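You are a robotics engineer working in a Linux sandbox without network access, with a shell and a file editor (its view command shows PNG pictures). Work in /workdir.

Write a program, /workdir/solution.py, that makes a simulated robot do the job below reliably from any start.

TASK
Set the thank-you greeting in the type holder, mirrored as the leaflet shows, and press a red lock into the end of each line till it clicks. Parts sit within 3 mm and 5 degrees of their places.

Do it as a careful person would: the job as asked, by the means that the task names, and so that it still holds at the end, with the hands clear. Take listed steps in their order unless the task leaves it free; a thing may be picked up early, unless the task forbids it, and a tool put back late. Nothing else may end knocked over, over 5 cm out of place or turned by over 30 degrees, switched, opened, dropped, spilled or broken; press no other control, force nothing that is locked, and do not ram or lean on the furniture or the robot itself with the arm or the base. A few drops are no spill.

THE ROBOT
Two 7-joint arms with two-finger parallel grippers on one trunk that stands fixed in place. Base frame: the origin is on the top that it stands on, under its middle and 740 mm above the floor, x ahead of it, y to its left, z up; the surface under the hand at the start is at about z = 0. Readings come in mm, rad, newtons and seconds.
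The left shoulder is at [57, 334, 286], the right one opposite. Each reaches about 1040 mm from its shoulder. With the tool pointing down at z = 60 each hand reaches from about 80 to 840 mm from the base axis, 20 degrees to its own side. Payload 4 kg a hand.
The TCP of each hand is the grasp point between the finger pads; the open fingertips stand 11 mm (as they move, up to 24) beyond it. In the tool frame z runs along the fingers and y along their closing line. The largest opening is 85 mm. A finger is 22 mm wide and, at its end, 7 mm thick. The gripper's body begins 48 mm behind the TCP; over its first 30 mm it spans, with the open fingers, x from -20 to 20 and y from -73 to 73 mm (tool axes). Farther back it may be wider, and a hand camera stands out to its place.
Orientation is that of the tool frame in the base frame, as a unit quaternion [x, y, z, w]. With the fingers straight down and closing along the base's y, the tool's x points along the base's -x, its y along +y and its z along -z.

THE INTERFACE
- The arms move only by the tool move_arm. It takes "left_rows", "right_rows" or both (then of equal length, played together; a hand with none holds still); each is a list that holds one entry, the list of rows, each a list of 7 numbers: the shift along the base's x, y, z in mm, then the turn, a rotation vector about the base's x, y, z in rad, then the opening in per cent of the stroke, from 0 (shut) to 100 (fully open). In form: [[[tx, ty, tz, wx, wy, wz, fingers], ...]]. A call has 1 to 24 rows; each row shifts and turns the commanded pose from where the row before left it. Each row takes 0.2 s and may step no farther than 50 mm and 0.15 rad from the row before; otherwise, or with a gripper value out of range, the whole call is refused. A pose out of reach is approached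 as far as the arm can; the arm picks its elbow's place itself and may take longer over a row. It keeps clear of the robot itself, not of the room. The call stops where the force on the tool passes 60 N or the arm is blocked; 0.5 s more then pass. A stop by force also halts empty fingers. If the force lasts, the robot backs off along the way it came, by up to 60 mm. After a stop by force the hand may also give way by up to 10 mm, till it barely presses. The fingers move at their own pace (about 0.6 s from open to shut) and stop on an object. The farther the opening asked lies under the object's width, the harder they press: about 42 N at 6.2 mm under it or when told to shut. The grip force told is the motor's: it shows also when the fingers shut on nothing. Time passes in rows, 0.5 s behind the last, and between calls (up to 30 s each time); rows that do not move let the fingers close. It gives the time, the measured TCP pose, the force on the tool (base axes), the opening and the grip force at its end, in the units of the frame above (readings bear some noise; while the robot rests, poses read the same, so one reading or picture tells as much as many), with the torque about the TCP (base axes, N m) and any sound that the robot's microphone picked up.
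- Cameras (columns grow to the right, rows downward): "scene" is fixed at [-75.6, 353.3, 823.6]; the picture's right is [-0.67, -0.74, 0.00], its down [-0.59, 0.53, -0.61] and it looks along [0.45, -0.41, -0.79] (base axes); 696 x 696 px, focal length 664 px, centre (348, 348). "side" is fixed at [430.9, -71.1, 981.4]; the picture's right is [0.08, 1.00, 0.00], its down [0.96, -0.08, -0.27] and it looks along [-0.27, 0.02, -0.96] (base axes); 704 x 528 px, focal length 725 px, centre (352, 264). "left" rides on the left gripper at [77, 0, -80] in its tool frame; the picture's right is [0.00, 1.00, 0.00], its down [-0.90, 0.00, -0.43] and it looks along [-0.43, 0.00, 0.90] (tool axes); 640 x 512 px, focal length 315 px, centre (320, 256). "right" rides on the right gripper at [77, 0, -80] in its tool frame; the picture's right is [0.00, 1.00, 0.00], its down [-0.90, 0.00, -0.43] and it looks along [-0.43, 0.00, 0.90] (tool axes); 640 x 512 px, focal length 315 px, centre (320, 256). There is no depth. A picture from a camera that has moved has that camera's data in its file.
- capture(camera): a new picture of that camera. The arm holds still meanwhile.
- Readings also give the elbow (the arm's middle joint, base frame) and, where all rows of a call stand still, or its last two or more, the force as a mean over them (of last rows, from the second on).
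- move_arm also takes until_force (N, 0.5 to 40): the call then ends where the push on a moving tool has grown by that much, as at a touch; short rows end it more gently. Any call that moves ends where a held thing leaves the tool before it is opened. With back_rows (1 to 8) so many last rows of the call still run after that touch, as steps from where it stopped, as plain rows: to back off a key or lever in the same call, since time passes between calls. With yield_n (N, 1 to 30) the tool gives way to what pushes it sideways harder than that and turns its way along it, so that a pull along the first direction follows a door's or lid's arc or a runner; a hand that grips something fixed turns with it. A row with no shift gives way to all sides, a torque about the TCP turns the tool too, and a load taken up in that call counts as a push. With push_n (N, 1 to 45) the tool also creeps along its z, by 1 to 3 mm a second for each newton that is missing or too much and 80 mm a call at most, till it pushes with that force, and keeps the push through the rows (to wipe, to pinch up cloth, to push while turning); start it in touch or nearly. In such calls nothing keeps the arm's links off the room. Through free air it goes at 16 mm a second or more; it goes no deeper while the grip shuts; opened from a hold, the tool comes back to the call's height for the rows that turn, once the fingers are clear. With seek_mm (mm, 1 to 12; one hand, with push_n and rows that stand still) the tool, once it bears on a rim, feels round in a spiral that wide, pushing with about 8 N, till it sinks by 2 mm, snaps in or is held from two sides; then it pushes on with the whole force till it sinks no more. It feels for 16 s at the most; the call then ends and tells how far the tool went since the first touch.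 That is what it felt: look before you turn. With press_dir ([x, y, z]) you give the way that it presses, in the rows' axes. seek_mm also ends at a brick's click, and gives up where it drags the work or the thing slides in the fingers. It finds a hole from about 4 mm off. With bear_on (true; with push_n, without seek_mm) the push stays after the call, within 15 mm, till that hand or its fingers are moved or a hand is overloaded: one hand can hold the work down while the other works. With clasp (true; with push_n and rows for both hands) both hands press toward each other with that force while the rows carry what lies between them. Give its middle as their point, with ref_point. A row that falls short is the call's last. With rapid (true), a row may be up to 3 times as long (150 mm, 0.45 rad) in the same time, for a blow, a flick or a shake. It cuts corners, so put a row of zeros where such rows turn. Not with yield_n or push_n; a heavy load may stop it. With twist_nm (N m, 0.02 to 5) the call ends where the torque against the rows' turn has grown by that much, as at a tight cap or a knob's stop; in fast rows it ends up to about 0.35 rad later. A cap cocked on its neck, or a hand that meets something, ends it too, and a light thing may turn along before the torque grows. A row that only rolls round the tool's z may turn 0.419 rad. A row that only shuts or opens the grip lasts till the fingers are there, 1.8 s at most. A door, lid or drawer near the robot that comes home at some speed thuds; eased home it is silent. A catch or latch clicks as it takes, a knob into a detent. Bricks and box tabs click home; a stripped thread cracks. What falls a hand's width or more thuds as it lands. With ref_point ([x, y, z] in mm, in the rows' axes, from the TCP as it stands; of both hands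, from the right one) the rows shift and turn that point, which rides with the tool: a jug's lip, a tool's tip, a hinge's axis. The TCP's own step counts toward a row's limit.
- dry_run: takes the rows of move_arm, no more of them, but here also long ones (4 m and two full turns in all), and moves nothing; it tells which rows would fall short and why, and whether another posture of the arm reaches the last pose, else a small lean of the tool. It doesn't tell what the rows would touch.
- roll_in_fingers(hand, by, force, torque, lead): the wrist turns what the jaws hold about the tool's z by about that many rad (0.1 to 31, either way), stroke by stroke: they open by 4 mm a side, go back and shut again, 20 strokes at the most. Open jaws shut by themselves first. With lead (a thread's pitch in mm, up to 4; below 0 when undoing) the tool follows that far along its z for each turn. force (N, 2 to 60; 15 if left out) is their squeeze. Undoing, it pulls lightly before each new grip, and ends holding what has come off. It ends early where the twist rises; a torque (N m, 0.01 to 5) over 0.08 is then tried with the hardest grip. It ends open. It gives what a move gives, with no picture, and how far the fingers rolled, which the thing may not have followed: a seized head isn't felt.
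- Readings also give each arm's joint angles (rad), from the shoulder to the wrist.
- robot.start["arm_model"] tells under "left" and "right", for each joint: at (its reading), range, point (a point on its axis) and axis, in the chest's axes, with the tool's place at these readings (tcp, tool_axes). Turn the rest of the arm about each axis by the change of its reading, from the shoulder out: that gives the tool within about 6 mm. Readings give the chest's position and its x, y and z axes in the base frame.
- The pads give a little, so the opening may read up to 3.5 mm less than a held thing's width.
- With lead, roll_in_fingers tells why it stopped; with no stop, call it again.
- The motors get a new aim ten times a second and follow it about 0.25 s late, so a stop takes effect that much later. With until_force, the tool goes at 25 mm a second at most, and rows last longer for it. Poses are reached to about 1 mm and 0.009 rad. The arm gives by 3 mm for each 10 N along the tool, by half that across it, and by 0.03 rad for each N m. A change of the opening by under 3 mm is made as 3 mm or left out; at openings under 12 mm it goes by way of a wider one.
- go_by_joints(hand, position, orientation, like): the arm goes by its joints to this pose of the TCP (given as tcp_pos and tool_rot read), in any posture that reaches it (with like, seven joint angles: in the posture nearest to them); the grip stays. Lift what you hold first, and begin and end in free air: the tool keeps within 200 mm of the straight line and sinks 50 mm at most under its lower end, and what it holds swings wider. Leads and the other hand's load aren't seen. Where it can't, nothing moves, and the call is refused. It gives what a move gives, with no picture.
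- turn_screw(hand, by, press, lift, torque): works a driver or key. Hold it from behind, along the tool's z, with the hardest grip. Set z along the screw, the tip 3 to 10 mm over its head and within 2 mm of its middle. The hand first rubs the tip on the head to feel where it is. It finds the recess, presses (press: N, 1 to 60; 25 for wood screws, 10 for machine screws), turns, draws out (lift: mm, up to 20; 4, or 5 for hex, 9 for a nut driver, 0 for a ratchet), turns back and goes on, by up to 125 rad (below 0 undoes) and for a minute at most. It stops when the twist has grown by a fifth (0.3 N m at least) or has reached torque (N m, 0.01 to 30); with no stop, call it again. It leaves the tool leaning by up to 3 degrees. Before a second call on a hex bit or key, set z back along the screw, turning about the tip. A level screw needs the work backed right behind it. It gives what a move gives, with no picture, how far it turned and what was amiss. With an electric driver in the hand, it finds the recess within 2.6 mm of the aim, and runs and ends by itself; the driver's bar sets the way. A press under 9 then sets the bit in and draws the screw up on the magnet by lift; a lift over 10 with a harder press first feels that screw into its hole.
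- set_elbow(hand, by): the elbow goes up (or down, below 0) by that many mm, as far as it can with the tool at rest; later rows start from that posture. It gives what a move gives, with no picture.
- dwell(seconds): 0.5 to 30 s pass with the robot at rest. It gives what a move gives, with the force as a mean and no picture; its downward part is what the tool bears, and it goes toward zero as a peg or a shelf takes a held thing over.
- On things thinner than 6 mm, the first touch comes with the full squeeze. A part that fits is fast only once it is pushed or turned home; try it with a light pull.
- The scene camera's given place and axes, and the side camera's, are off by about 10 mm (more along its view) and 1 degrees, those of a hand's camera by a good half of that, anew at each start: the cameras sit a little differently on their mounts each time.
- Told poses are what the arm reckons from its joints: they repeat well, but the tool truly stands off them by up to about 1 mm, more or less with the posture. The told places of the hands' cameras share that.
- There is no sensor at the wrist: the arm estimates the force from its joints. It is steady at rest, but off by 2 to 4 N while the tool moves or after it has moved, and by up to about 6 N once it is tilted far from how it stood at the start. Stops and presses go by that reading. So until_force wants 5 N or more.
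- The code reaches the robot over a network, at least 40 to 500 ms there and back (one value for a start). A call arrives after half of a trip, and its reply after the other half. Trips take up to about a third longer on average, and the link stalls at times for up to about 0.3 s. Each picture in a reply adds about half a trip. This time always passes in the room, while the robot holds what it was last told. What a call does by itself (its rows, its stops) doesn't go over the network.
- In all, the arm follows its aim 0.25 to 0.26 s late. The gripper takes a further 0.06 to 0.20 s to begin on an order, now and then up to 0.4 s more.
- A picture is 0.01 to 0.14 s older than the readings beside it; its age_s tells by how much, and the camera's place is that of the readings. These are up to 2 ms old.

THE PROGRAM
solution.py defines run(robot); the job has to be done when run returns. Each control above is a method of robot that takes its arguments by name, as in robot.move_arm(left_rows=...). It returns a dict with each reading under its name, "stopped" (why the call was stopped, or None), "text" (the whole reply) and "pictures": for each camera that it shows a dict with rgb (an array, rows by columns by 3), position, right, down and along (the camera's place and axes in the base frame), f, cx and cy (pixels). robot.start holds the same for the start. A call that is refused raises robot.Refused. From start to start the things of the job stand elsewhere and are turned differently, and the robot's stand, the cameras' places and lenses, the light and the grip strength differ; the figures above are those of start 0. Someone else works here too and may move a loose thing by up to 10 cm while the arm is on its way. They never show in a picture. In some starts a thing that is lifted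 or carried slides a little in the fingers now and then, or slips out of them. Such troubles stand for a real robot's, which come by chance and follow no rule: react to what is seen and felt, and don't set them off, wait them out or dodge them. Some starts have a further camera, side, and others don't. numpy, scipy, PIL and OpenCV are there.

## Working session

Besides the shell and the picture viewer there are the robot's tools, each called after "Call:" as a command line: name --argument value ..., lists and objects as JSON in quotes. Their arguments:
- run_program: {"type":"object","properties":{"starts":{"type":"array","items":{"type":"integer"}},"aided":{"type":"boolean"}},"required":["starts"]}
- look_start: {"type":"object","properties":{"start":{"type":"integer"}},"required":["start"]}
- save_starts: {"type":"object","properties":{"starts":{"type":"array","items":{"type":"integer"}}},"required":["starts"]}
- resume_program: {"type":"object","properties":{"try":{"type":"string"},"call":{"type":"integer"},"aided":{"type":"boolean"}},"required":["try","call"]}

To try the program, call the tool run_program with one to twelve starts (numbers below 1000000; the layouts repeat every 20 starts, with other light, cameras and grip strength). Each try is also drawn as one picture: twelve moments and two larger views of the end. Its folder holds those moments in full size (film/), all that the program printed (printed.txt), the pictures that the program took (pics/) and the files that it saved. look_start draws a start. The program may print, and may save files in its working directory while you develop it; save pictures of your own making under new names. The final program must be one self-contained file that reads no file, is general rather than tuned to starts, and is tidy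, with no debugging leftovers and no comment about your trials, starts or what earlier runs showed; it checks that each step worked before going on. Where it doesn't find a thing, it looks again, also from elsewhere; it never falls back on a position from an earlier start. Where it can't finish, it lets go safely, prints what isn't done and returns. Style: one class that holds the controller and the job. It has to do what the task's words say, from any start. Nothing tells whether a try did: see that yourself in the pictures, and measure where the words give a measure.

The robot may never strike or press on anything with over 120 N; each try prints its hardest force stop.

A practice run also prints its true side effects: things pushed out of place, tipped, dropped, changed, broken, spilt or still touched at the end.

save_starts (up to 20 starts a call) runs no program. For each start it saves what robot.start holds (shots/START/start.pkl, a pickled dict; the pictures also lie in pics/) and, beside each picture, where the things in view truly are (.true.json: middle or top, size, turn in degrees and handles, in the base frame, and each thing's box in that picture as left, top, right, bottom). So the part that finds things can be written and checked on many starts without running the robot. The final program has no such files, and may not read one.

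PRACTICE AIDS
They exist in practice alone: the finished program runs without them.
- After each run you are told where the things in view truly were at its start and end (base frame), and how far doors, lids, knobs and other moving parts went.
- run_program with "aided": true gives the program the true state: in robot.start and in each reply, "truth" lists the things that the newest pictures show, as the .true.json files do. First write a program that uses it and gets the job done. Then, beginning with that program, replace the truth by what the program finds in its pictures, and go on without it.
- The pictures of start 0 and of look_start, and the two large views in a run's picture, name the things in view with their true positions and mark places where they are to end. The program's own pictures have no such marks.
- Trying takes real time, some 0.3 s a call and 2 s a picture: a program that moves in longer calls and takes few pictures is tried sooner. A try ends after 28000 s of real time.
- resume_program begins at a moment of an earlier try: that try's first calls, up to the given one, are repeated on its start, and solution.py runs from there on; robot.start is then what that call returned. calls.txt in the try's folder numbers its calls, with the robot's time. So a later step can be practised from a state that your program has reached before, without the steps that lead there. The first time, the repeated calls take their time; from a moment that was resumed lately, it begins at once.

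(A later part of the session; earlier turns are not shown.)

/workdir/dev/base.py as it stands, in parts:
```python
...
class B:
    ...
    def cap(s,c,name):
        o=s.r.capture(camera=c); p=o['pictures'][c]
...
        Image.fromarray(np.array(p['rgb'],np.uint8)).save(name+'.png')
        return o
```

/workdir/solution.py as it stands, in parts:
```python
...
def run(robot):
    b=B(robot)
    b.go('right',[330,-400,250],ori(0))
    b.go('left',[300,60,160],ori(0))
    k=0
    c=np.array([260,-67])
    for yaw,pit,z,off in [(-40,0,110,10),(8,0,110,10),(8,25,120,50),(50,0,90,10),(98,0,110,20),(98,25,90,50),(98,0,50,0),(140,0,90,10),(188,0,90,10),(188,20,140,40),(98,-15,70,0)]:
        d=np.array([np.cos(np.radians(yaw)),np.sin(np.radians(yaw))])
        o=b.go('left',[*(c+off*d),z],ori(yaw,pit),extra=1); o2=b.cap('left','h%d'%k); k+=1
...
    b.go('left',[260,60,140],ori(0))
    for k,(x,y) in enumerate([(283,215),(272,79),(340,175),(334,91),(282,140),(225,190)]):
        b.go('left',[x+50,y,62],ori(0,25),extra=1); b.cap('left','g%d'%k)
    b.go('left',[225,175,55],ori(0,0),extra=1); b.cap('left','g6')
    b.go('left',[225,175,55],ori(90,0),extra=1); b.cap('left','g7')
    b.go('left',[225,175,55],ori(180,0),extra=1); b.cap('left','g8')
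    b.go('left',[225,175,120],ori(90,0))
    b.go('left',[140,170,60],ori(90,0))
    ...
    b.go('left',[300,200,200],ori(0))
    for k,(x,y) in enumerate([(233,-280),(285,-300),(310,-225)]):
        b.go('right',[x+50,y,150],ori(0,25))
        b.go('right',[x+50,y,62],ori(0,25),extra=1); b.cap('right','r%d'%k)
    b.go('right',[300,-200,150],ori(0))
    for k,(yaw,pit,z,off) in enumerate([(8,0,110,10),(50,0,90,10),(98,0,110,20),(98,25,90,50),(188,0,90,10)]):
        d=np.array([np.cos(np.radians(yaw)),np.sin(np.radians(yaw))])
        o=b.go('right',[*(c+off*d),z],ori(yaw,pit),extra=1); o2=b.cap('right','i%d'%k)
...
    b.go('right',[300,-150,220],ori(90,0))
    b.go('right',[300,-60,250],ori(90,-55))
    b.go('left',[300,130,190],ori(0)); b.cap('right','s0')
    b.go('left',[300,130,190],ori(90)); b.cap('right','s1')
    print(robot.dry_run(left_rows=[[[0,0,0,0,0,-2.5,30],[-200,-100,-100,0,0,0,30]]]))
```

```bash
cd /workdir; python3 - <<'E'
import pickle
o=pickle.load(open('runs/003_start0/h0.pkl','rb')); print({k:(v if k!='pictures' else {c:{a:b for a,b in p.items() if a!='rgb'} for c,p in v.items()}) for k,v in o.items()}); print(o['pictures']['left']['rgb'].dtype)
s=open('solution.py').read()
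s=s.replace("print(o['left_tcp_pos'],o2['left_tcp_pos'],o2['left_joint angles'],o2['left_elbow'])","print(o['left_tcp_pos'],o['left_joint angles'],o['left_elbow'])")
s=s.replace("print(o['right_tcp_pos'],o2['right_tcp_pos'],o2['right_joint angles'],o2['right_elbow'])","print(o['right_tcp_pos'],o['right_joint angles'],o['right_elbow'])")
s=s.replace("pickle.dump(o,open(name+'.pkl','wb'))","o['last']=s.last; pickle.dump(o,open(name+'.pkl','wb'))")
open('solution.py','w').write(s)
b=open('dev/base.py').read().replace("pickle.dump(o,open(name+'.pkl','wb'))","o['last']=s.last; pickle.dump(o,open(name+'.pkl','wb'))")
open('dev/base.py','w').write(b)
E
```

```text
{'stopped': None, 'text': 'taken', 'taken': '', 'pictures': {'left': {'position': array([208.6, -23.9, 190.4]), 'right': array([ 0.6418,  0.7669, -0.0008]), 'down': array([ 0.692 , -0.5787,  0.4315]), 'along': array([ 0.3304, -0.2775, -0.9021]), 'f': 315.3, 'cx': 320.0, 'cy': 256.0, 'age_s': 0.028}}}
uint8
```

Call:
run_program --starts '[0]' --aided true

```text
start 0: the program ran to its end; ended at 148 s after 98 calls; force stops 0; side effects: none; picture: runs/004_start0/film.png
truly, at the start (base frame, mm): type holder middle [260.0, -67.0, 7.0], turned -82.0 degrees; letter t block middle [283.0, 215.0, 18.0], turned -91.0 degrees; letter h block middle [285.0, -280.0, 18.0], turned -90.0 degrees; letter a block middle [336.0, -232.0, 18.0], turned 166.0 degrees; letter n block middle [272.0, 79.0, 18.0], turned 87.0 degrees; letter k block middle [346.0, 194.0, 18.0], turned -96.0 degrees; heart type block middle [334.0, 91.0, 18.0], turned -91.0 degrees; letter y block middle [283.0, -328.0, 18.0], turned -44.0 degrees; letter o block middle [334.0, 153.0, 18.0], turned -91.0 degrees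; letter u block middle [282.0, 154.0, 18.0], turned -91.0 degrees; heart type block middle [281.0, -218.0, 18.0], turned 164.0 degrees; wavy border stamp middle [233.0, -280.0, 18.0], turned -90.0 degrees; line lock middle [231.0, 216.0, 16.0], turned -91.0 degrees; line lock middle [218.0, 175.0, 13.0], turned -172.0 degrees; line lock middle [230.0, 92.0, 16.0], turned -91.0 degrees; type holder leaflet middle [528.0, -64.0, 133.0], turned -89.0 degrees
truly, at the end (base frame, mm): type holder middle [260.0, -67.0, 7.0], turned -82.0 degrees; letter t block middle [283.0, 215.0, 18.0], turned -91.0 degrees; letter h block middle [285.0, -280.0, 18.0], turned -90.0 degrees; letter a block middle [336.0, -232.0, 18.0], turned 166.0 degrees; letter n block middle [272.0, 79.0, 18.0], turned 87.0 degrees; letter k block middle [346.0, 194.0, 18.0], turned -96.0 degrees; heart type block middle [334.0, 91.0, 18.0], turned -91.0 degrees; letter y block middle [283.0, -328.0, 18.0], turned -44.0 degrees; letter o block middle [334.0, 153.0, 18.0], turned -91.0 degrees; letter u block middle [282.0, 154.0, 18.0], turned -91.0 degrees; heart type block middle [281.0, -218.0, 18.0], turned 164.0 degrees; wavy border stamp middle [233.0, -280.0, 18.0], turned -90.0 degrees; line lock middle [231.0, 216.0, 16.0], turned -91.0 degrees; line lock middle [218.0, 175.0, 13.0], turned -172.0 degrees; line lock middle [230.0, 92.0, 16.0], turned -91.0 degrees; first type board middle [282.0, 154.0, 5.0], turned -91.0 degrees
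93, -1.045, 1.709, 0.862, 1.48, 2.89] [351.9, -138.0, 520.0]
[251.3, -40.6, 89.4] [0.438, 1.531, -1.845, 1.979, 1.311, 2.049, 3.063] [446.0, -163.9, 309.0]
{'stopped': None, 'text': 'every row is in reach', 'every row is in reach': '', 'truth': [{'name': 'type holder', 'centre': [260.0, -67.0, 7.0], 'size': [165.0, 126.0, 13.0], 'yaw': -82.0, 'tilt': 0, 'foot_top_z': [0.0, 13.0]}, {'name': 'letter t block', 'centre': [283.0, 215.0, 18.0], 'size': [24.0, 26.0, 23.0], 'yaw': -91.0, 'tilt': 0, 'foot_top_z': [6.0, 29.0]}, {'name': 'letter h block', 'centre': [285.0, -280.0, 18.0], 'size': [26.0, 26.0, 23.0], 'yaw': -90.0, 'tilt': 0, 'foot_top_z': [6.0, 29.0]}, {'name': 'letter a block', 'centre': [336.0, -232.0, 18.0], 'size': [28.0, 26.0, 23.0], 'yaw': 166.0, 'tilt': 0, 'foot_top_z': [6.0, 29.0]}, {'name': 'letter n block', 'centre': [272.0, 79.0, 18.0], 'size': [26.0, 26.0, 23.0], 'yaw': 87.0, 'tilt': 0, 'foot_top_z': [6.0, 29.0]}, {'name': 'letter k block', 'centre': [346.0, 194.0, 18.0], 'size': [25.0, 26.0, 23.0], 'yaw': -96.0, 'tilt': 0, 'foot_top_z': [6.0, 29.0]}, {'name': 'heart type block', 'centre': [334.0, 91.0, 18.0], 'size': [24.0, 26.0, 23.0], 'yaw': -91.0, 'tilt': 0, 'foot_top_z': [6.0, 29.0]}, {'name': 'letter y block', 'centre': [283.0, -328.0, 18.0], 'size': [27.0, 26.0, 23.0], 'yaw': -44.0, 'tilt': 0, 'foot_top_z': [6.0, 29.0]}, {'name': 'letter o block', 'centre': [334.0, 153.0, 18.0], 'size': [28.0, 26.0, 23.0], 'yaw': -91.0, 'tilt': 0, 'foot_top_z': [6.0, 29.0]}, {'name': 'letter u block', 'centre': [282.0, 154.0, 18.0], 'size': [26.0, 26.0, 23.0], 'yaw': -91.0, 'tilt': 0, 'foot_top_z': [6.0, 29.0]}, {'name': 'heart type block', 'centre': [281.0, -218.0, 18.0], 'size': [24.0, 26.0, 23.0], 'yaw': 164.0, 'tilt': 0, 'foot_top_z': [6.0, 29.0]}, {'name': 'wavy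 border stamp', 'centre': [233.0, -280.0, 18.0], 'size': [129.0, 26.0, 23.0], 'yaw': -90.0, 'tilt': 0, 'foot_top_z': [6.0, 29.0]}, {'name': 'line lock', 'centre': [231.0, 216.0, 16.0], 'size': [14.0, 26.0, 20.0], 'yaw': -91.0, 'tilt': 0, 'foot_top_z': [6.0, 26.0]}, {'name': 'line lock', 'centre': [218.0, 175.0, 13.0], 'size': [14.0, 26.0, 20.0], 'yaw': -172.0, 'tilt': 90, 'foot_top_z': [6.0, 20.0]}, {'name': 'line lock', 'centre': [230.0, 92.0, 16.0], 'size': [14.0, 26.0, 20.0], 'yaw': -91.0, 'tilt': 0, 'foot_top_z': [6.0, 26.0]}, {'name': 'first type board', 'centre': [282.0, 154.0, 5.0], 'size': [210.0, 170.0, 10.0], 'yaw': -91.0, 'tilt': 0, 'foot_top_z': [0.0, 10.0]}], 'pictures': {}}
```

```bash
cd /workdir; cat > dev/mont.py <<'E'
import sys
from PIL import Image
def mont(ns,out,c=2,rot=180,scale=1.0):
    w,h=int(640*scale),int(512*scale)
    im=Image.new('RGB',(w*c,h*((len(ns)+c-1)//c)))
    for i,n in enumerate(ns): im.paste(Image.open(n).convert('RGB').rotate(rot).resize((w,h),Image.LANCZOS),(w*(i%c),h*(i//c)))
    im.save(out)
if __name__=='__main__':
    mont(sys.argv[3:],'/workdir/pics/x.png',int(sys.argv[1]),scale=float(sys.argv[2]))
E
cd runs/004_start0; cut -c1-200 printed.txt; python3 ../../dev/mont.py 3 0.8 g6.png g7.png g8.png f42.png f31.png f0.png s0.png s1.png g2.png
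```

```text
[267.1, -74.1, 110.1] [0.476, 0.855, -1.056, 1.744, 0.843, 1.07, 2.009] [342.8, 194.0, 566.0]
[270.0, -65.9, 110.2] [0.546, 0.747, -0.855, 1.763, 0.677, 0.96, 1.318] [305.0, 189.8, 597.9]
[309.7, -60.2, 120.6] [0.258, 1.005, -1.03, 1.473, 0.433, 1.218, 1.745] [403.0, 248.0, 516.0]
[266.4, -60.1, 90.5] [0.686, 0.681, -0.602, 1.819, 0.522, 0.805, 0.709] [266.9, 169.0, 615.0]
[257.2, -47.5, 109.9] [0.808, 0.569, -0.401, 1.855, 0.305, 0.777, 0.052] [218.9, 172.1, 641.8]
[253.2, -18.5, 89.7] [0.574, 0.476, -0.417, 2.361, 0.41, -0.051, 0.101] [224.1, 231.0, 660.8]
[259.1, -68.1, 49.4] [0.885, 0.705, -0.326, 1.84, 0.349, 0.651, 0.012] [236.2, 124.0, 608.1]
[251.7, -61.3, 89.9] [1.005, 0.588, -0.154, 1.85, 0.129, 0.71, -0.531] [188.9, 137.0, 636.9]
[249.0, -68.6, 90.0] [1.183, 0.586, 0.082, 1.838, -0.068, 0.716, -1.203] [152.8, 115.9, 636.1]
[220.2, -73.6, 140.5] [1.682, 0.511, 0.349, 1.873, 0.257, 0.784, -1.698] [42.0, 123.2, 652.0]
[259.7, -67.1, 70.6] [0.986, 0.796, -0.274, 1.557, 0.283, 1.084, 0.061] [230.0, 84.0, 581.9]
100 [189.3, 169.7, 82.0] [-2.3, -0.5, 0.0] 85.1
60 [188.5, 169.5, 81.4] [1.6, -1.6, 0.5] 51.1
42 [189.3, 169.4, 81.5] [-1.0, 0.3, 2.2] 36.3
31 [189.1, 169.3, 80.7] [0.4, 0.0, 2.6] 26.3
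16 [189.3, 169.3, 79.8] [-1.6, 2.2, 0.6] 13.3
0 [189.1, 169.4, 79.8] [-0.3, 1.2, 0.1] 0.0
[269.1, -65.3, 109.4] [0.227, 0.578, -0.939, 2.126, 0.686, 0.775, 1.677] [282.1, -287.0, 641.0]
[265.8, -59.7, 90.1] [0.185, 0.716, -1.073, 2.14, 0.892, 0.834, 2.192] [328.8, -287.9, 607.2]
[256.7, -47.6, 110.1] [0.133, 0.826, -1.304, 2.101, 0.97, 1.033, 2.889] [363.8, -299.0, 575.9]
[252.5, -17.9, 89.7] [0.606, 0.993, -1.045, 1.709, 0.862, 1.48, 2.89] [351.9, -138.0, 520.0]
[251.3, -40.6, 89.4] [0.438, 1.531, -1.845, 1.979, 1.311, 2.049, 3.063] [446.0, -163.9, 309.0]
{'stopped': None, 'text': 'every row is in reach', 'every row is in reach': '', 'truth': [{'name': 'type holder', 'centre': [260.0, -67.0, 7.0], 'size': [165.0, 126.0, 13.0], 'yaw': -82.0, 'tilt': 0, 
```

View /workdir/pics/x.png

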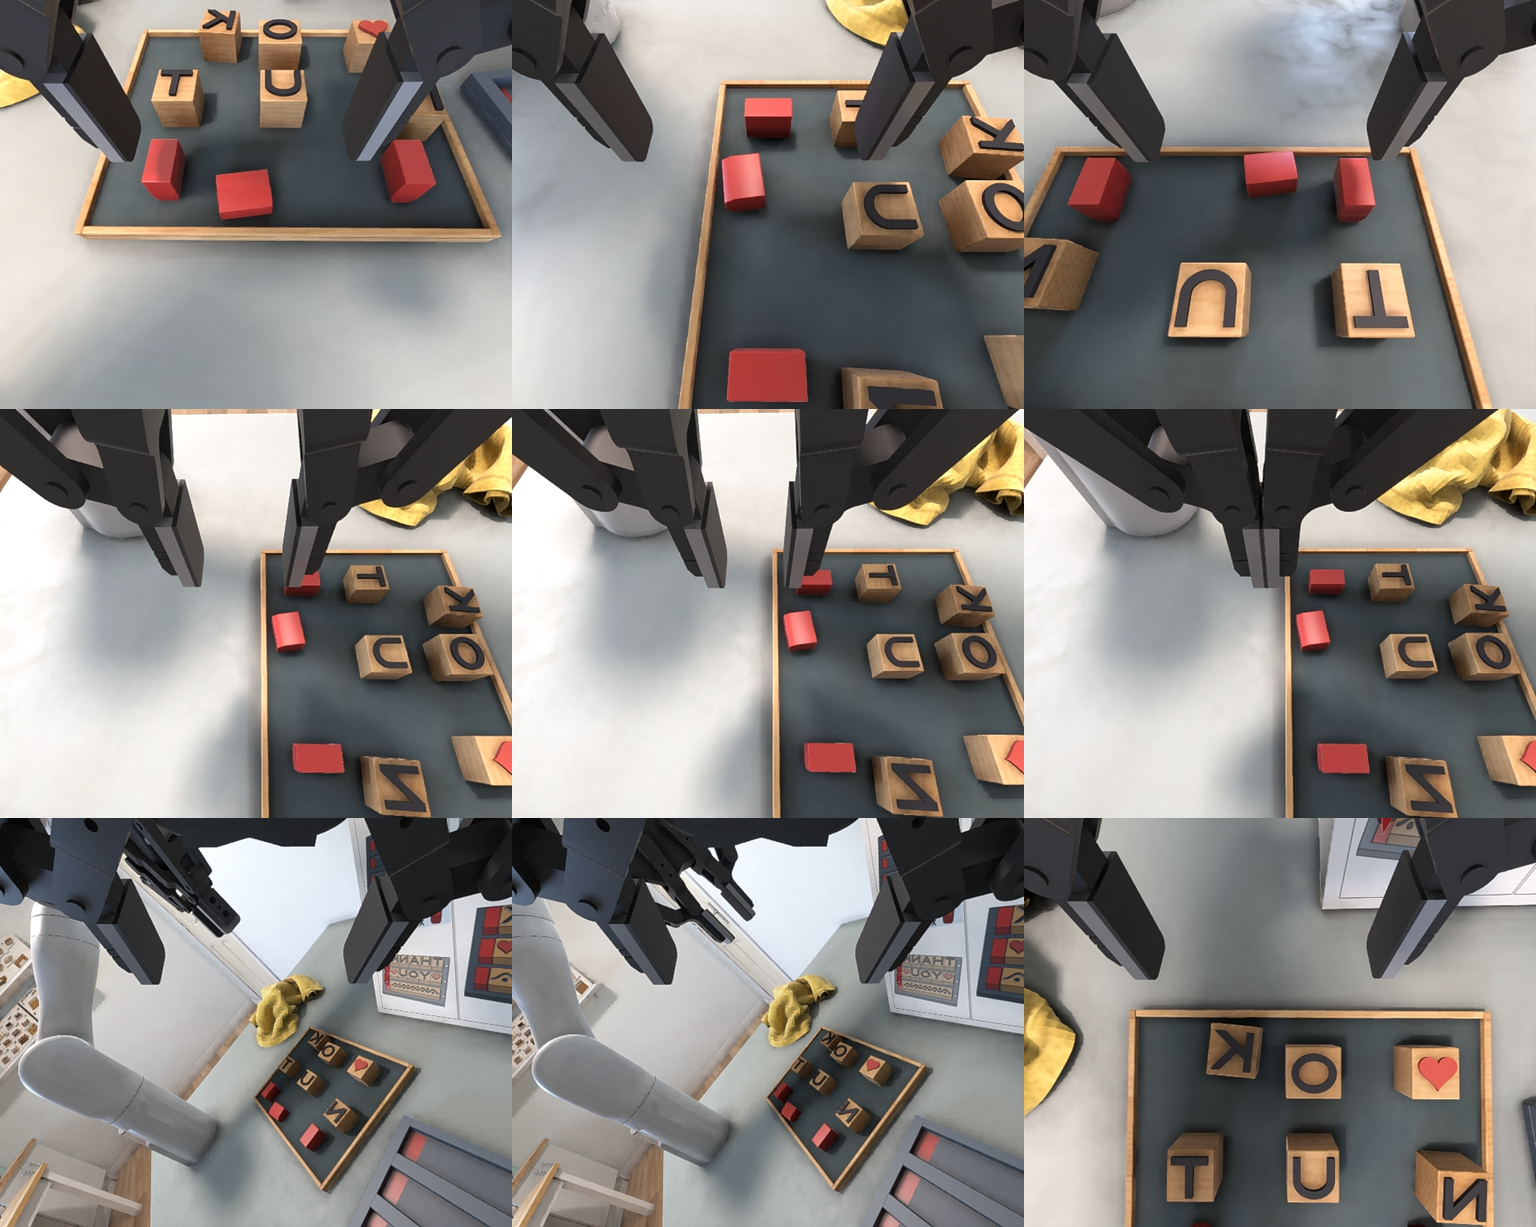

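```bash
cd /workdir; python3 - <<'E'
import pickle
for n in ('f100','f31'):
    o=pickle.load(open(f'runs/004_start0/{n}.pkl','rb')); print([l for l in o['last']['text'].split('\n') if not l.startswith(('right','chest'))], list(o['last'].keys())[:4])
E
cat > dev/geo.py <<'E'
import numpy as np, cv2, pickle
from scipy.spatial.transform import Rotation as Rot
def load(p):
    o=pickle.load(open(p,'rb')); (c,pic),=o['pictures'].items(); pic['hand']=c; pic['last']=o.get('last'); return pic
def campose(pic,d=np.zeros(6)):
    R=np.stack([pic['right'],pic['down'],pic['along']],1); R=Rot.from_matrix(R).as_matrix()
    return R@Rot.from_rotvec(d[3:6]).as_matrix(), np.array(pic['position'])+R@d[:3]
def proj(pic,d,X):
    R,t=campose(pic,d); c=(X-t)@R
    return np.stack([pic['f']*c[...,0]/c[...,2]+pic['cx']-.5,pic['f']*c[...,1]/c[...,2]+pic['cy']-.5],-1)
def rect(pic,d,cx,cy,z,yaw,w,h,s):
    u=(np.arange(int(w*s))+.5)/s-w/2; v=h/2-(np.arange(int(h*s))+.5)/s
    U,V=np.meshgrid(u,v); a=np.radians(yaw)
    X=np.stack([cx+U*np.cos(a)-V*np.sin(a),cy+U*np.sin(a)+V*np.cos(a),0*U+z],-1)
    p=proj(pic,d,X).astype(np.float32)
    return cv2.remap(pic['rgb'],p[...,0],p[...,1],cv2.INTER_CUBIC)
E
cat > dev/sift.py <<'E'
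import sys; sys.path.insert(0,'dev')
from geo import *
from scipy.optimize import least_squares
def calib(names):
    P=[load(n) for n in names]; sf=cv2.SIFT_create(contrastThreshold=0.02)
    F=[sf.detectAndCompute(cv2.cvtColor(p['rgb'],cv2.COLOR_RGB2GRAY),None) for p in P]
    M=[]
    for i in range(len(P)):
        for j in range(i):
            m=cv2.BFMatcher().knnMatch(F[i][1],F[j][1],k=2)
            a=np.array([[*F[i][0][x.queryIdx].pt,*F[j][0][x.trainIdx].pt] for x,y in m if x.distance<.7*y.distance]).reshape(-1,4)
            a=a[np.hypot(*(a[:,:2]-a[:,2:]).T)>4]
            if len(a): M.append((i,j,a))
    def res(d):
        out=[]; C=[campose(p,d) for p in P]
        for i,j,a in M:
            def ray(k,uv):
                p=P[k]; r=np.c_[(uv[:,0]+.25-p['cx'])/p['f'],(uv[:,1]+.25-p['cy'])/p['f'],np.ones(len(uv))]@C[k][0].T; return r/np.linalg.norm(r,axis=1)[:,None]
            r1,r2=ray(i,a[:,:2]),ray(j,a[:,2:]); n=np.cross(r1,r2); n/=np.linalg.norm(n,axis=1)[:,None]
            out.append(n@(C[i][1]-C[j][1]))
        return np.concatenate(out)
    d=np.zeros(6)
    for sc in (5,2,.7,.3):
        d=least_squares(res,d,loss='cauchy',f_scale=sc,x_scale=[1,1,1,.005,.005,.005]).x
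    r=res(d); print(len(r),np.median(abs(r)),d[:3].round(2),np.degrees(d[3:]).round(2)); return d
D='runs/004_start0/'
dl=calib([D+f'h{i}.pkl' for i in range(11)]+[D+f'g{i}.pkl' for i in range(9)])
dr=calib([D+f'i{i}.pkl' for i in range(5)]+[D+f'r{i}.pkl' for i in range(3)]+[D+'s0.pkl'])
np.save('dev/d0.npy',[dl,dr])
from PIL import Image
ims=[rect(load(D+f'h{i}.pkl'),dl,260,-67,13,-82,190,150,4) for i in (2,5,6,8)]
Image.fromarray(np.vstack([np.hstack(ims[:2]),np.hstack(ims[2:])])).save('pics/x.png')
E
python3 dev/sift.py
```

```text
['time_s: 67.0', 'left_tcp_pos: [187.6, 172.0, 89.7]', 'left_tool_rot: [0.708, -0.706, -0.001, 0.0]', 'left_ft_force: [-1.1, -1.0, -0.2]', 'left_moment: [0.16, -0.05, 0.03]', 'left_grip_width: 85.1', 'left_finger_force: 0.0', 'left_joint angles: [-0.075, 0.806, -1.506, 2.536, 1.11, 0.932, -0.71]', 'left_elbow: [358.0, 363.9, 581.9]', 'left hand out of reach, approached as far as the arm can: row 1 (row 1: joint 4 at its end (1 is at the shoulder); short by 16.0 mm and 0.0 rad)', "left joints allow a turn about the tool's z of: [4.014, -3.142]"] ['stopped', 'text', 'time_s', 'left_tcp_pos']
['time_s: 86.7', 'left_tcp_pos: [188.9, 169.7, 120.8]', 'left_tool_rot: [0.708, -0.706, -0.007, 0.001]', 'left_ft_force: [-1.8, 0.0, -0.3]', 'left_mean force: [-1.85, 0.29, 0.39]', 'left_moment: [0.02, -0.11, 0.02]', 'left_grip_width: 26.3', 'left_finger_force: 0.1', 'left_joint angles: [-0.162, 0.803, -1.667, 2.468, 0.958, 1.051, -0.602]', 'left_elbow: [352.0, 390.0, 583.0]', "left joints allow a turn about the tool's z of: [3.84, -3.491]"] ['stopped', 'text', 'time_s', 'left_tcp_pos']
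5394 27.523340616468328 [ -0.75 -13.29 182.  ] [3.17 1.   0.63]
1421 36.194468492111255 [-1.4   4.89 -3.89] [-0.02  0.35  0.25]
```

View /workdir/pics/x.png

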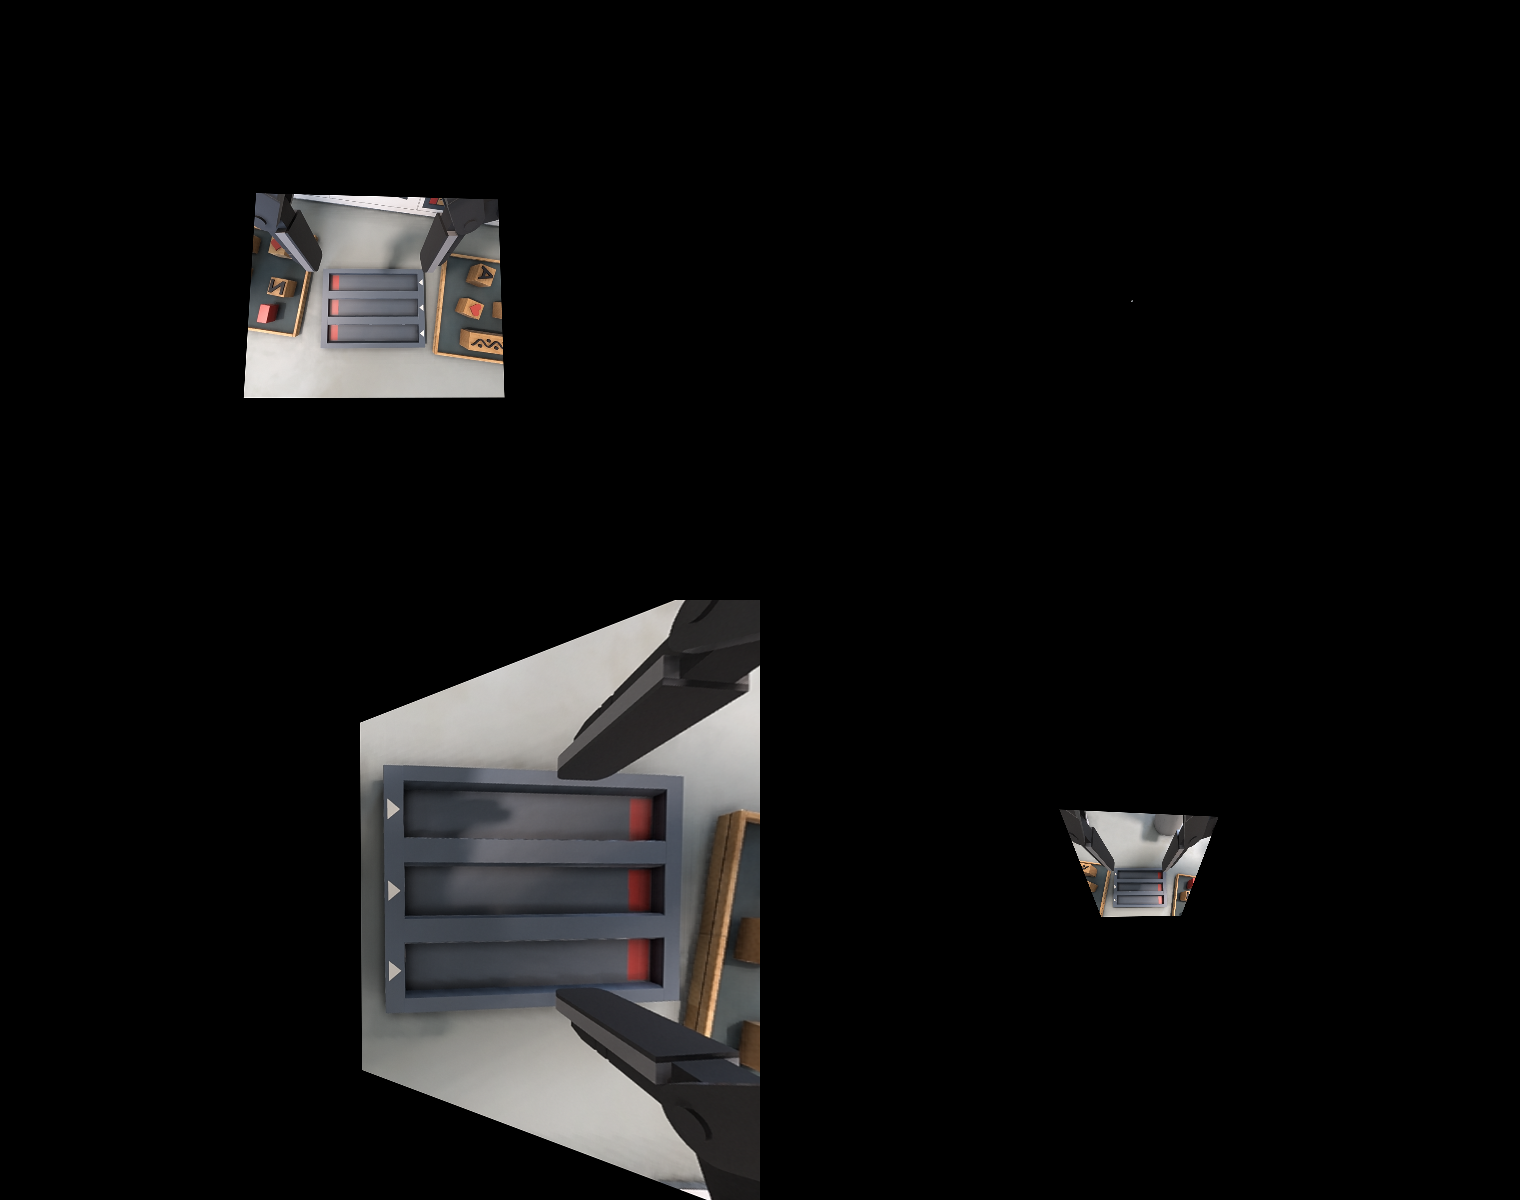

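```bash
cd /workdir; cat > dev/fit.py <<'E'
import sys; sys.path.insert(0,'dev')
from geo import *
from scipy.optimize import least_squares
from PIL import Image
def sample(segs,ns):
    P=[];T=[]
    for (a,b),n in zip(segs,ns):
        a=np.array(a,float);b=np.array(b,float); s=(np.arange(n)+.5)/n
        P.append(a+s[:,None]*(b-a)); T.append(np.tile((b-a)/np.linalg.norm(b-a),(n,1)))
    return np.vstack(P),np.vstack(T)
def hidden(P,eye,boxes):
    h=np.zeros(len(P),bool); D=eye-P
    D=np.where(abs(D)<1e-9,1e-9,D)
    for lo,hi in boxes:
        a=(np.array(lo)+.05-P)/D; b=(np.array(hi)-.05-P)/D
        t0=np.minimum(a,b).max(1); t1=np.maximum(a,b).min(1)
        h|=(t1>np.maximum(t0,0))&(t0<1)
    return h
def search(img,u,n,r):
    o=np.arange(-r-1,r+1.01,.5); t=np.c_[-n[:,1],n[:,0]]
    acc=0
    for k in(-1.5,0,1.5):
        q=(u[:,None]+o[None,:,None]*n[:,None]+k*t[:,None]).astype(np.float32)
        acc=acc+cv2.remap(img,q[...,0],q[...,1],cv2.INTER_LINEAR)
    g=np.linalg.norm(acc[:,2:]-acc[:,:-2],axis=2)/3; o=o[1:-1]
    pk=(g[:,1:-1]>=g[:,2:])&(g[:,1:-1]>=g[:,:-2])
    sc=np.sqrt(g[:,1:-1])*pk*np.exp(-.5*(o[1:-1]/r)**2*2)
    k=sc.argmax(1)+1; i=np.arange(len(u)); a,b,c=g[i,k-1],g[i,k],g[i,k+1]
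    off=o[k]+.5*np.clip(.5*(a-c)/np.minimum(a-2*b+c,-1e-6),-1,1)
    return off,b*(sc.max(1)>0)
def pose(p):
    return Rot.from_euler('z',p[3],degrees=True).as_matrix(),np.array(p[:3])
def draw(pic,u,u2,k=2):
    im=cv2.resize(pic['rgb'],None,fx=k,fy=k,interpolation=cv2.INTER_CUBIC)
    for a in u: cv2.circle(im,tuple(int(round((x+.5)*k-.5)*1) for x in a),1,(0,255,0),-1)
    return im
E
cat > dev/hold.py <<'E'
import sys; sys.path.insert(0,'dev')
from fit import *
D='runs/004_start0/'
P=[load(D+f'h{i}.pkl') for i in range(11)]+[load(D+f'i{i}.pkl') for i in range(4)]
for p in P: p['img']=cv2.GaussianBlur(p['rgb'].astype(np.float32),(0,0),.7)
names='L W H ca cb cw pitch floor ta tb tw ra rb rw'.split()
m0=np.array([82.5,63,13,72.5,72.5,13.3,39.8,4,74,81,4,-57,-71,12.])
def model(m):
    L,W,H,ca,cb,cw,pitch,fl,ta,tb,tw,ra,rb,rw=m; S=[];B=[]
    def loop(q,z): S.extend(((*q[i],z),(*q[(i+1)%len(q)],z)) for i in range(len(q)))
    loop([(L,W),(-L,W),(-L,-W),(L,-W)],H)
    for y in(pitch,0,-pitch):
        q=[(ca,y+cw),(-cb,y+cw),(-cb,y-cw),(ca,y-cw)]; loop(q,H); loop(q,fl)
        loop([(ta,y),(tb,y+tw),(tb,y-tw)],H)
        S.append(((ra,y-cw+2,fl),(ra,y+cw-2,fl)))
    B=[((ca,-W,0),(L,W,H)),((-L,-W,0),(-cb,W,H))]+[((-L,a,0),(L,b,H)) for a,b in((-W,-pitch-cw),(-pitch+cw,-cw),(cw,pitch-cw),(pitch+cw,W))]
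    return S,B
ns=[max(2,int(np.linalg.norm(np.subtract(a,b))/4)) for a,b in model(m0)[0]]
sid=np.repeat(np.arange(len(ns)),ns)
# init from triangles
obs=[]
for k,p in enumerate(P):
    R,t=pose([260,-67,0,-82]); X=np.array([[78.5,y,13] for y in(39.8,0,-39.8)])@R.T+t
    u=proj(p,np.zeros(6),X); g=p['img'].min(2)
    th=cv2.morphologyEx(g,cv2.MORPH_TOPHAT,np.ones((25,25)))>60
    n,l,st,c=cv2.connectedComponentsWithStats(th.astype(np.uint8)); ok=(st[:,4]>25)&(st[:,4]<500)&(st[:,4]>.35*st[:,2]*st[:,3])&(abs(np.log(st[:,2]/st[:,3]))<.7)
    for j in range(3):
        d=np.hypot(*(c[ok]-u[j]).T)
        if len(d) and d.min()<28: obs.append((k,j,c[ok][d.argmin()]))
def dd(x,p): return x[:6] if p['hand']=='left' else x[6:12]
def r0(x):
    R,t=pose([x[12],x[13],0,x[14]]); X=np.array([[78.5,y,13] for y in(x[15],0,-x[15])])@R.T+t
    return np.concatenate([proj(P[k],dd(x,P[k]),X[j])-c for k,j,c in obs]+[x[:3]/10,x[3:6]/.02,x[6:9]/10,x[9:12]/.02])
x=least_squares(r0,np.r_[np.zeros(12),260,-67,-82,39.8],loss='soft_l1',x_scale=[1,1,1,.005,.005,.005]*2+[1,1,.5,1]).x
print(len(obs),x.round(3),np.median(abs(r0(x))))
# full: per view corrections with prior
x=np.r_[x[:15],m0,np.zeros(6*len(P))]; NM=len(m0)
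def dv(x,k): return dd(x,P[k])+x[15+NM+6*k:21+NM+6*k]
def world(x):
    S,B=model(x[15:15+NM]); Q,T=sample(S,ns); R,t=pose([x[12],x[13],0,x[14]]); return Q,T,B,R,t
for r in(6,4,3,2,1.5,1.5):
    Q,T,B,R,t=world(x); O=[]
    for k,p in enumerate(P):
        d=dv(x,k); eye=(campose(p,d)[1]-t)@R
        u=proj(p,d,Q@R.T+t); tt=proj(p,d,(Q+T*.1)@R.T+t)-u; tt/=np.linalg.norm(tt,axis=1)[:,None]; n=np.c_[-tt[:,1],tt[:,0]]
        ok=~hidden(Q,eye,B)&(u>5).all(1)&(u<[634,506]).all(1)
        i=np.where(ok)[0]
        dl=u[i][:,None]-u[i][None]; close=(abs((dl*n[i][:,None]).sum(2))<3)&(abs((dl*tt[i][:,None]).sum(2))<6)&(sid[i][:,None]!=sid[i][None])&(abs(tt[i]@tt[i].T)>.95)
        i=i[~close.any(1)]
        off,s=search(p['img'],u[i],n[i],r); g=s>3; i=i[g]
        O.append((i,u[i]+off[g,None]*n[i],n[i],np.minimum(s[g]/10,1)))
    def res(x):
        Q,T,B,R,t=world(x); X=Q@R.T+t
        return np.concatenate([((proj(P[k],dv(x,k),X[i])-u)*n).sum(1)*w for k,(i,u,n,w) in enumerate(O)]+[(x[15+NM:].reshape(-1,6)/[.5,.5,.5,.002,.002,.002]).ravel()*.15,(x[15:15+NM]-m0)*.001,[(x[18]-x[19])*10,(x[17]-13)*.0]])
    x=least_squares(res,x,loss='soft_l1',f_scale=.3,x_scale=np.r_[[1,1,1,.005,.005,.005]*2,1,1,.5,np.ones(NM),[1,1,1,.005,.005,.005]*len(P)],max_nfev=8).x
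    print(r,np.median(abs(res(x))).round(3),x[:15].round(3),dict(zip(names,x[15:15+NM].round(2).tolist())))
print((x[15+NM:].reshape(-1,6)*[1,1,1,57.3,57.3,57.3]).round(2))
np.save('dev/d0.npy',[x[:6],x[6:12]])
ims=[rect(P[k],dv(x,k),x[12],x[13],13,x[14],190,150,4) for k in (2,5,6,8)]
Image.fromarray(np.vstack([np.hstack(ims[:2]),np.hstack(ims[2:])])).save('pics/x.png')
E
time python3 dev/hold.py
```

```text
30 [-5.87300e+00  4.14000e+00  1.29920e+01 -1.10000e-02 -4.00000e-03
  0.00000e+00 -1.77300e+00  5.44000e+00 -3.42300e+00  3.00000e-03
  8.00000e-03  5.00000e-03  2.60112e+02 -6.61970e+01 -8.16880e+01
  4.08490e+01] 0.18789749615230278
6 0.331 [-6.1590e+00  3.6790e+00  1.3058e+01 -1.3000e-02 -4.0000e-03  4.0000e-03
 -1.6550e+00  5.3650e+00 -3.4330e+00  3.0000e-03  9.0000e-03  2.0000e-03
  2.6001e+02 -6.6422e+01 -8.1740e+01] {'L': 82.06, 'W': 62.85, 'H': 12.77, 'ca': 72.26, 'cb': 72.39, 'cw': 14.11, 'pitch': 40.72, 'floor': 4.58, 'ta': 73.82, 'tb': 80.21, 'tw': 5.11, 'ra': -59.42, 'rb': -71.0, 'rw': 12.0}
4 0.213 [-6.33900e+00  3.36400e+00  1.30680e+01 -1.50000e-02 -3.00000e-03
  5.00000e-03 -1.61200e+00  5.43900e+00 -3.48300e+00  3.00000e-03
  8.00000e-03  3.00000e-03  2.60093e+02 -6.64110e+01 -8.17920e+01] {'L': 82.02, 'W': 62.79, 'H': 12.92, 'ca': 72.26, 'cb': 72.29, 'cw': 14.25, 'pitch': 40.86, 'floor': 4.46, 'ta': 73.98, 'tb': 80.3, 'tw': 5.28, 'ra': -58.74, 'rb': -71.0, 'rw': 12.0}
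3 0.205 [-6.23000e+00  3.29600e+00  1.32750e+01 -1.60000e-02 -4.00000e-03
  9.00000e-03 -1.39400e+00  5.55300e+00 -3.22600e+00  4.00000e-03
  7.00000e-03  6.00000e-03  2.60177e+02 -6.64060e+01 -8.20190e+01] {'L': 81.83, 'W': 62.64, 'H': 13.14, 'ca': 72.07, 'cb': 72.08, 'cw': 14.21, 'pitch': 40.77, 'floor': 4.62, 'ta': 73.8, 'tb': 80.09, 'tw': 5.27, 'ra': -58.61, 'rb': -71.0, 'rw': 12.0}
2 0.199 [-6.21600e+00  3.30800e+00  1.32540e+01 -1.60000e-02 -4.00000e-03
  9.00000e-03 -1.39400e+00  5.46100e+00 -3.26600e+00  3.00000e-03
  7.00000e-03  6.00000e-03  2.60168e+02 -6.64170e+01 -8.20270e+01] {'L': 81.84, 'W': 62.65, 'H': 13.16, 'ca': 72.04, 'cb': 72.07, 'cw': 14.22, 'pitch': 40.78, 'floor': 4.59, 'ta': 73.8, 'tb': 80.1, 'tw': 5.28, 'ra': -58.63, 'rb': -71.0, 'rw': 12.0}
1.5 0.189 [-6.20500e+00  3.28800e+00  1.32380e+01 -1.60000e-02 -5.00000e-03
  9.00000e-03 -1.38700e+00  5.41400e+00 -3.28200e+00  3.00000e-03
  7.00000e-03  6.00000e-03  2.60175e+02 -6.64230e+01 -8.20450e+01] {'L': 81.86, 'W': 62.66, 'H': 13.14, 'ca': 72.05, 'cb': 72.07, 'cw': 14.23, 'pitch': 40.79, 'floor': 4.52, 'ta': 73.81, 'tb': 80.11, 'tw': 5.29, 'ra': -58.63, 'rb': -71.0, 'rw': 12.0}
1.5 0.192 [-6.23000e+00  3.30200e+00  1.31790e+01 -1.60000e-02 -4.00000e-03
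  9.00000e-03 -1.40000e+00  5.41800e+00 -3.34700e+00  3.00000e-03
  7.00000e-03  6.00000e-03  2.60184e+02 -6.64240e+01 -8.20360e+01] {'L': 81.86, 'W': 62.66, 'H': 13.19, 'ca': 72.06, 'cb': 72.07, 'cw': 14.24, 'pitch': 40.79, 'floor': 4.55, 'ta': 73.81, 'tb': 80.12, 'tw': 5.29, 'ra': -58.63, 'rb': -71.0, 'rw': 12.0}
[[ 0.49 -0.1   0.36 -0.09  0.01 -0.01]
 [-0.15  0.15 -0.11 -0.06  0.1  -0.  ]
 [-0.07 -0.11  0.08 -0.04  0.09  0.02]
 [ 0.15 -0.24  0.1  -0.16 -0.05 -0.01]
 [-0.36  0.25  0.06  0.15 -0.02 -0.04]
 [-0.01  0.14 -0.09  0.08 -0.03  0.05]
 [ 0.01  0.04 -0.4  -0.04 -0.04 -0.02]
 [-0.18 -0.28  0.13 -0.06  0.02  0.02]
 [ 0.08  0.13 -0.1   0.12  0.01 -0.02]
 [ 0.31 -0.08 -0.06  0.13 -0.03  0.02]
 [-0.24  0.09  0.02 -0.01 -0.03 -0.  ]
 [-0.5  -0.2  -0.1   0.05  0.05 -0.02]
 [ 0.02 -0.57  0.13 -0.13 -0.03  0.03]
 [ 0.22  0.64  0.22  0.1  -0.01 -0.04]
 [ 0.23  0.16 -0.25 -0.03 -0.    0.02]]
real	0m17.200s
user	0m23.189s
sys	0m0.447s
```

View /workdir/pics/x.png

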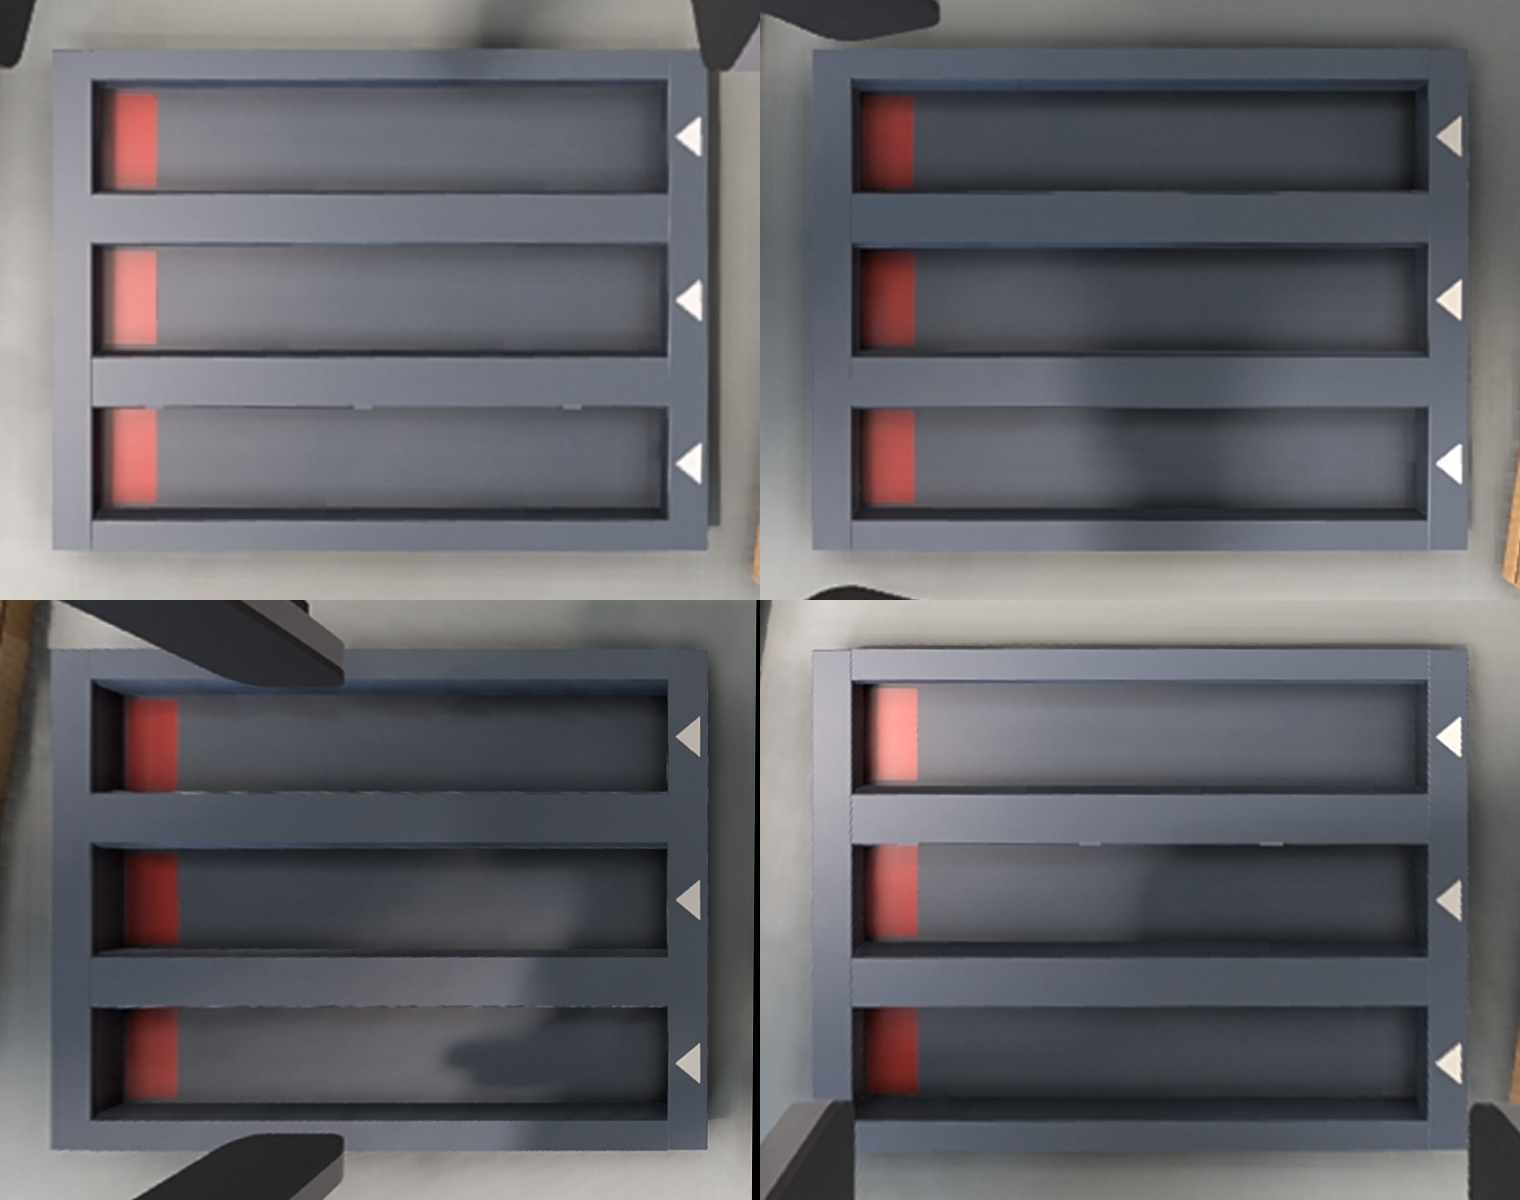

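```bash
cd /workdir; cat > dev/blk.py <<'E'
import sys; sys.path.insert(0,'dev')
from fit import *
D='runs/004_start0/'; dl,dr=np.load('dev/d0.npy')
L=[load(D+f'g{i}.pkl') for i in range(9)]+[load(D+'f31.pkl')]; Rr=[load(D+f'r{i}.pkl') for i in range(3)]+[load('runs/002_start0/b%d.pkl'%i) for i in(0,1)]
for p in L+Rr: p['img']=cv2.GaussianBlur(p['rgb'].astype(np.float32),(0,0),.7)
BL={'T':(283,215,-91,24,L),'N':(272,79,87,26,L),'K':(346,194,-96,25,L),'heart':(334,91,-91,24,L),'O':(334,153,-91,28,L),'U':(282,154,-91,26,L),'H':(285,-280,-90,26,Rr),'A':(336,-232,166,28,Rr),'Y':(283,-328,-44,27,Rr),'border':(233,-280,-90,129,Rr)}
def box(w,d,z0,z1):
    q=[(w/2,d/2),(-w/2,d/2),(-w/2,-d/2),(w/2,-d/2)];S=[]
    for i in range(4): S+=[((*q[i],z1),(*q[i-1],z1)),((*q[i],z0),(*q[i-1],z0)),((*q[i],z0),(*q[i],z1))]
    return S
out={}
for name,(x0,y0,yaw,w,P) in BL.items():
    d0=dl if P is L else dr
    x=np.r_[x0,y0,yaw,w,26,6,27,np.zeros(2*len(P))]; ns=[10]*12
    def X(x,k):
        Q,T=sample(box(*x[3:7]),ns); R,t=pose([x[0]+x[7+2*k],x[1]+x[8+2*k],0,x[2]]); return Q,T,R,t
    for r in(5,4,3,2,1.5,1.5):
        O=[]
        for k,p in enumerate(P):
            Q,T,R,t=X(x,k); eye=(campose(p,d0)[1]-t)@R
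            u=proj(p,d0,Q@R.T+t); tt=proj(p,d0,(Q+T*.1)@R.T+t)-u; tt/=np.linalg.norm(tt,axis=1)[:,None]; n=np.c_[-tt[:,1],tt[:,0]]
            ok=~hidden(Q,eye,[((-x[3]/2,-x[4]/2,x[5]),(x[3]/2,x[4]/2,x[6]))])&(u>5).all(1)&(u<[634,300]).all(1)
            i=np.where(ok)[0]
            if len(i)<40: O.append(None); continue
            off,s=search(p['img'],u[i],n[i],r); g=s>4; i=i[g]
            O.append((i,u[i]+off[g,None]*n[i],n[i],np.minimum(s[g]/15,1)))
        def res(x):
            o=[x[7:]*.3]
            for k,ob in enumerate(O):
                if ob is None: continue
                i,u,n,w_=ob; Q,T,R,t=X(x,k); o.append(((proj(P[k],d0,Q[i]@R.T+t)-u)*n).sum(1)*w_)
            return np.concatenate(o)
        x=least_squares(res,x,loss='cauchy',f_scale=.4,max_nfev=10).x
    print(name,x[:7].round(2),np.median(abs(res(x))).round(2))
    # best (most overhead) view
    c=[(np.hypot(*(campose(p,d0)[1][:2]-x[:2]))/campose(p,d0)[1][2] if O[k] is not None else 9) for k,p in enumerate(P)]
    k=int(np.argmin(c)); out[name]=(P[k],d0,x[0]+x[7+2*k],x[1]+x[8+2*k],x[2],x[6])
pickle.dump(out,open('dev/glyphviews.pkl','wb'))
ims=[rect(p,d,x,y,z+2,yaw,32,32,10) for n,(p,d,x,y,yaw,z) in out.items() if n!='border']
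p,d,x,y,yaw,z=out['border']; b=rect(p,d,x,y,z+2,yaw,160,32,10)
Image.fromarray(np.vstack([np.hstack(ims[:5]),np.hstack(ims[5:]+[ims[0]*0]),b])).save('pics/x.png')
E
time python3 dev/blk.py; python3 - <<'E'
from PIL import Image
D='/workdir/runs/004_start0/'
im=Image.new('RGB',(1600,800))
for i,(n,b) in enumerate([('g7',(280,110,360,190)),('g7',(250,185,330,265)),('g6',(262,200,352,290)),('g6',(165,168,245,248)),('g8',(45,178,140,273)),('g8',(270,175,350,255)),('g8',(370,190,455,275)),('g6',(465,165,555,255))]):
    im.paste(Image.open(D+n+'.png').rotate(180).crop(b).resize((400,400),Image.BICUBIC),(400*(i%4),400*(i//4)))
im.save('/workdir/pics/y.png')
E
```

```text
T [282.81 215.67 -90.78  23.41  26.01   5.18  26.09] 0.17
N [270.83  78.75  86.46  25.33  25.93   6.08  26.42] 0.24
K [346.21 188.43 -96.12  23.28  24.5   15.84  35.08] 0.18
heart [332.96  90.68 -90.45  23.93  25.94   5.92  26.34] 0.12
O [334.02 153.02 -90.86  27.94  26.12   5.67  26.19] 0.16
U [281.97 153.52 -90.87  25.75  25.92   5.79  26.62] 0.18
H [ 285.5  -279.74  -89.98   26.44   25.87    4.99   25.89] 0.18
A [ 336.06 -232.38  165.81   28.22   25.58    6.8    27.57] 0.13
Y [ 283.31 -327.87  -43.94   27.04   25.97    5.01   25.74] 0.14
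border [ 233.22 -279.56  -90.15  129.59   25.94    4.37   25.59] 0.12
real	0m16.596s
user	0m23.240s
sys	0m0.269s
```

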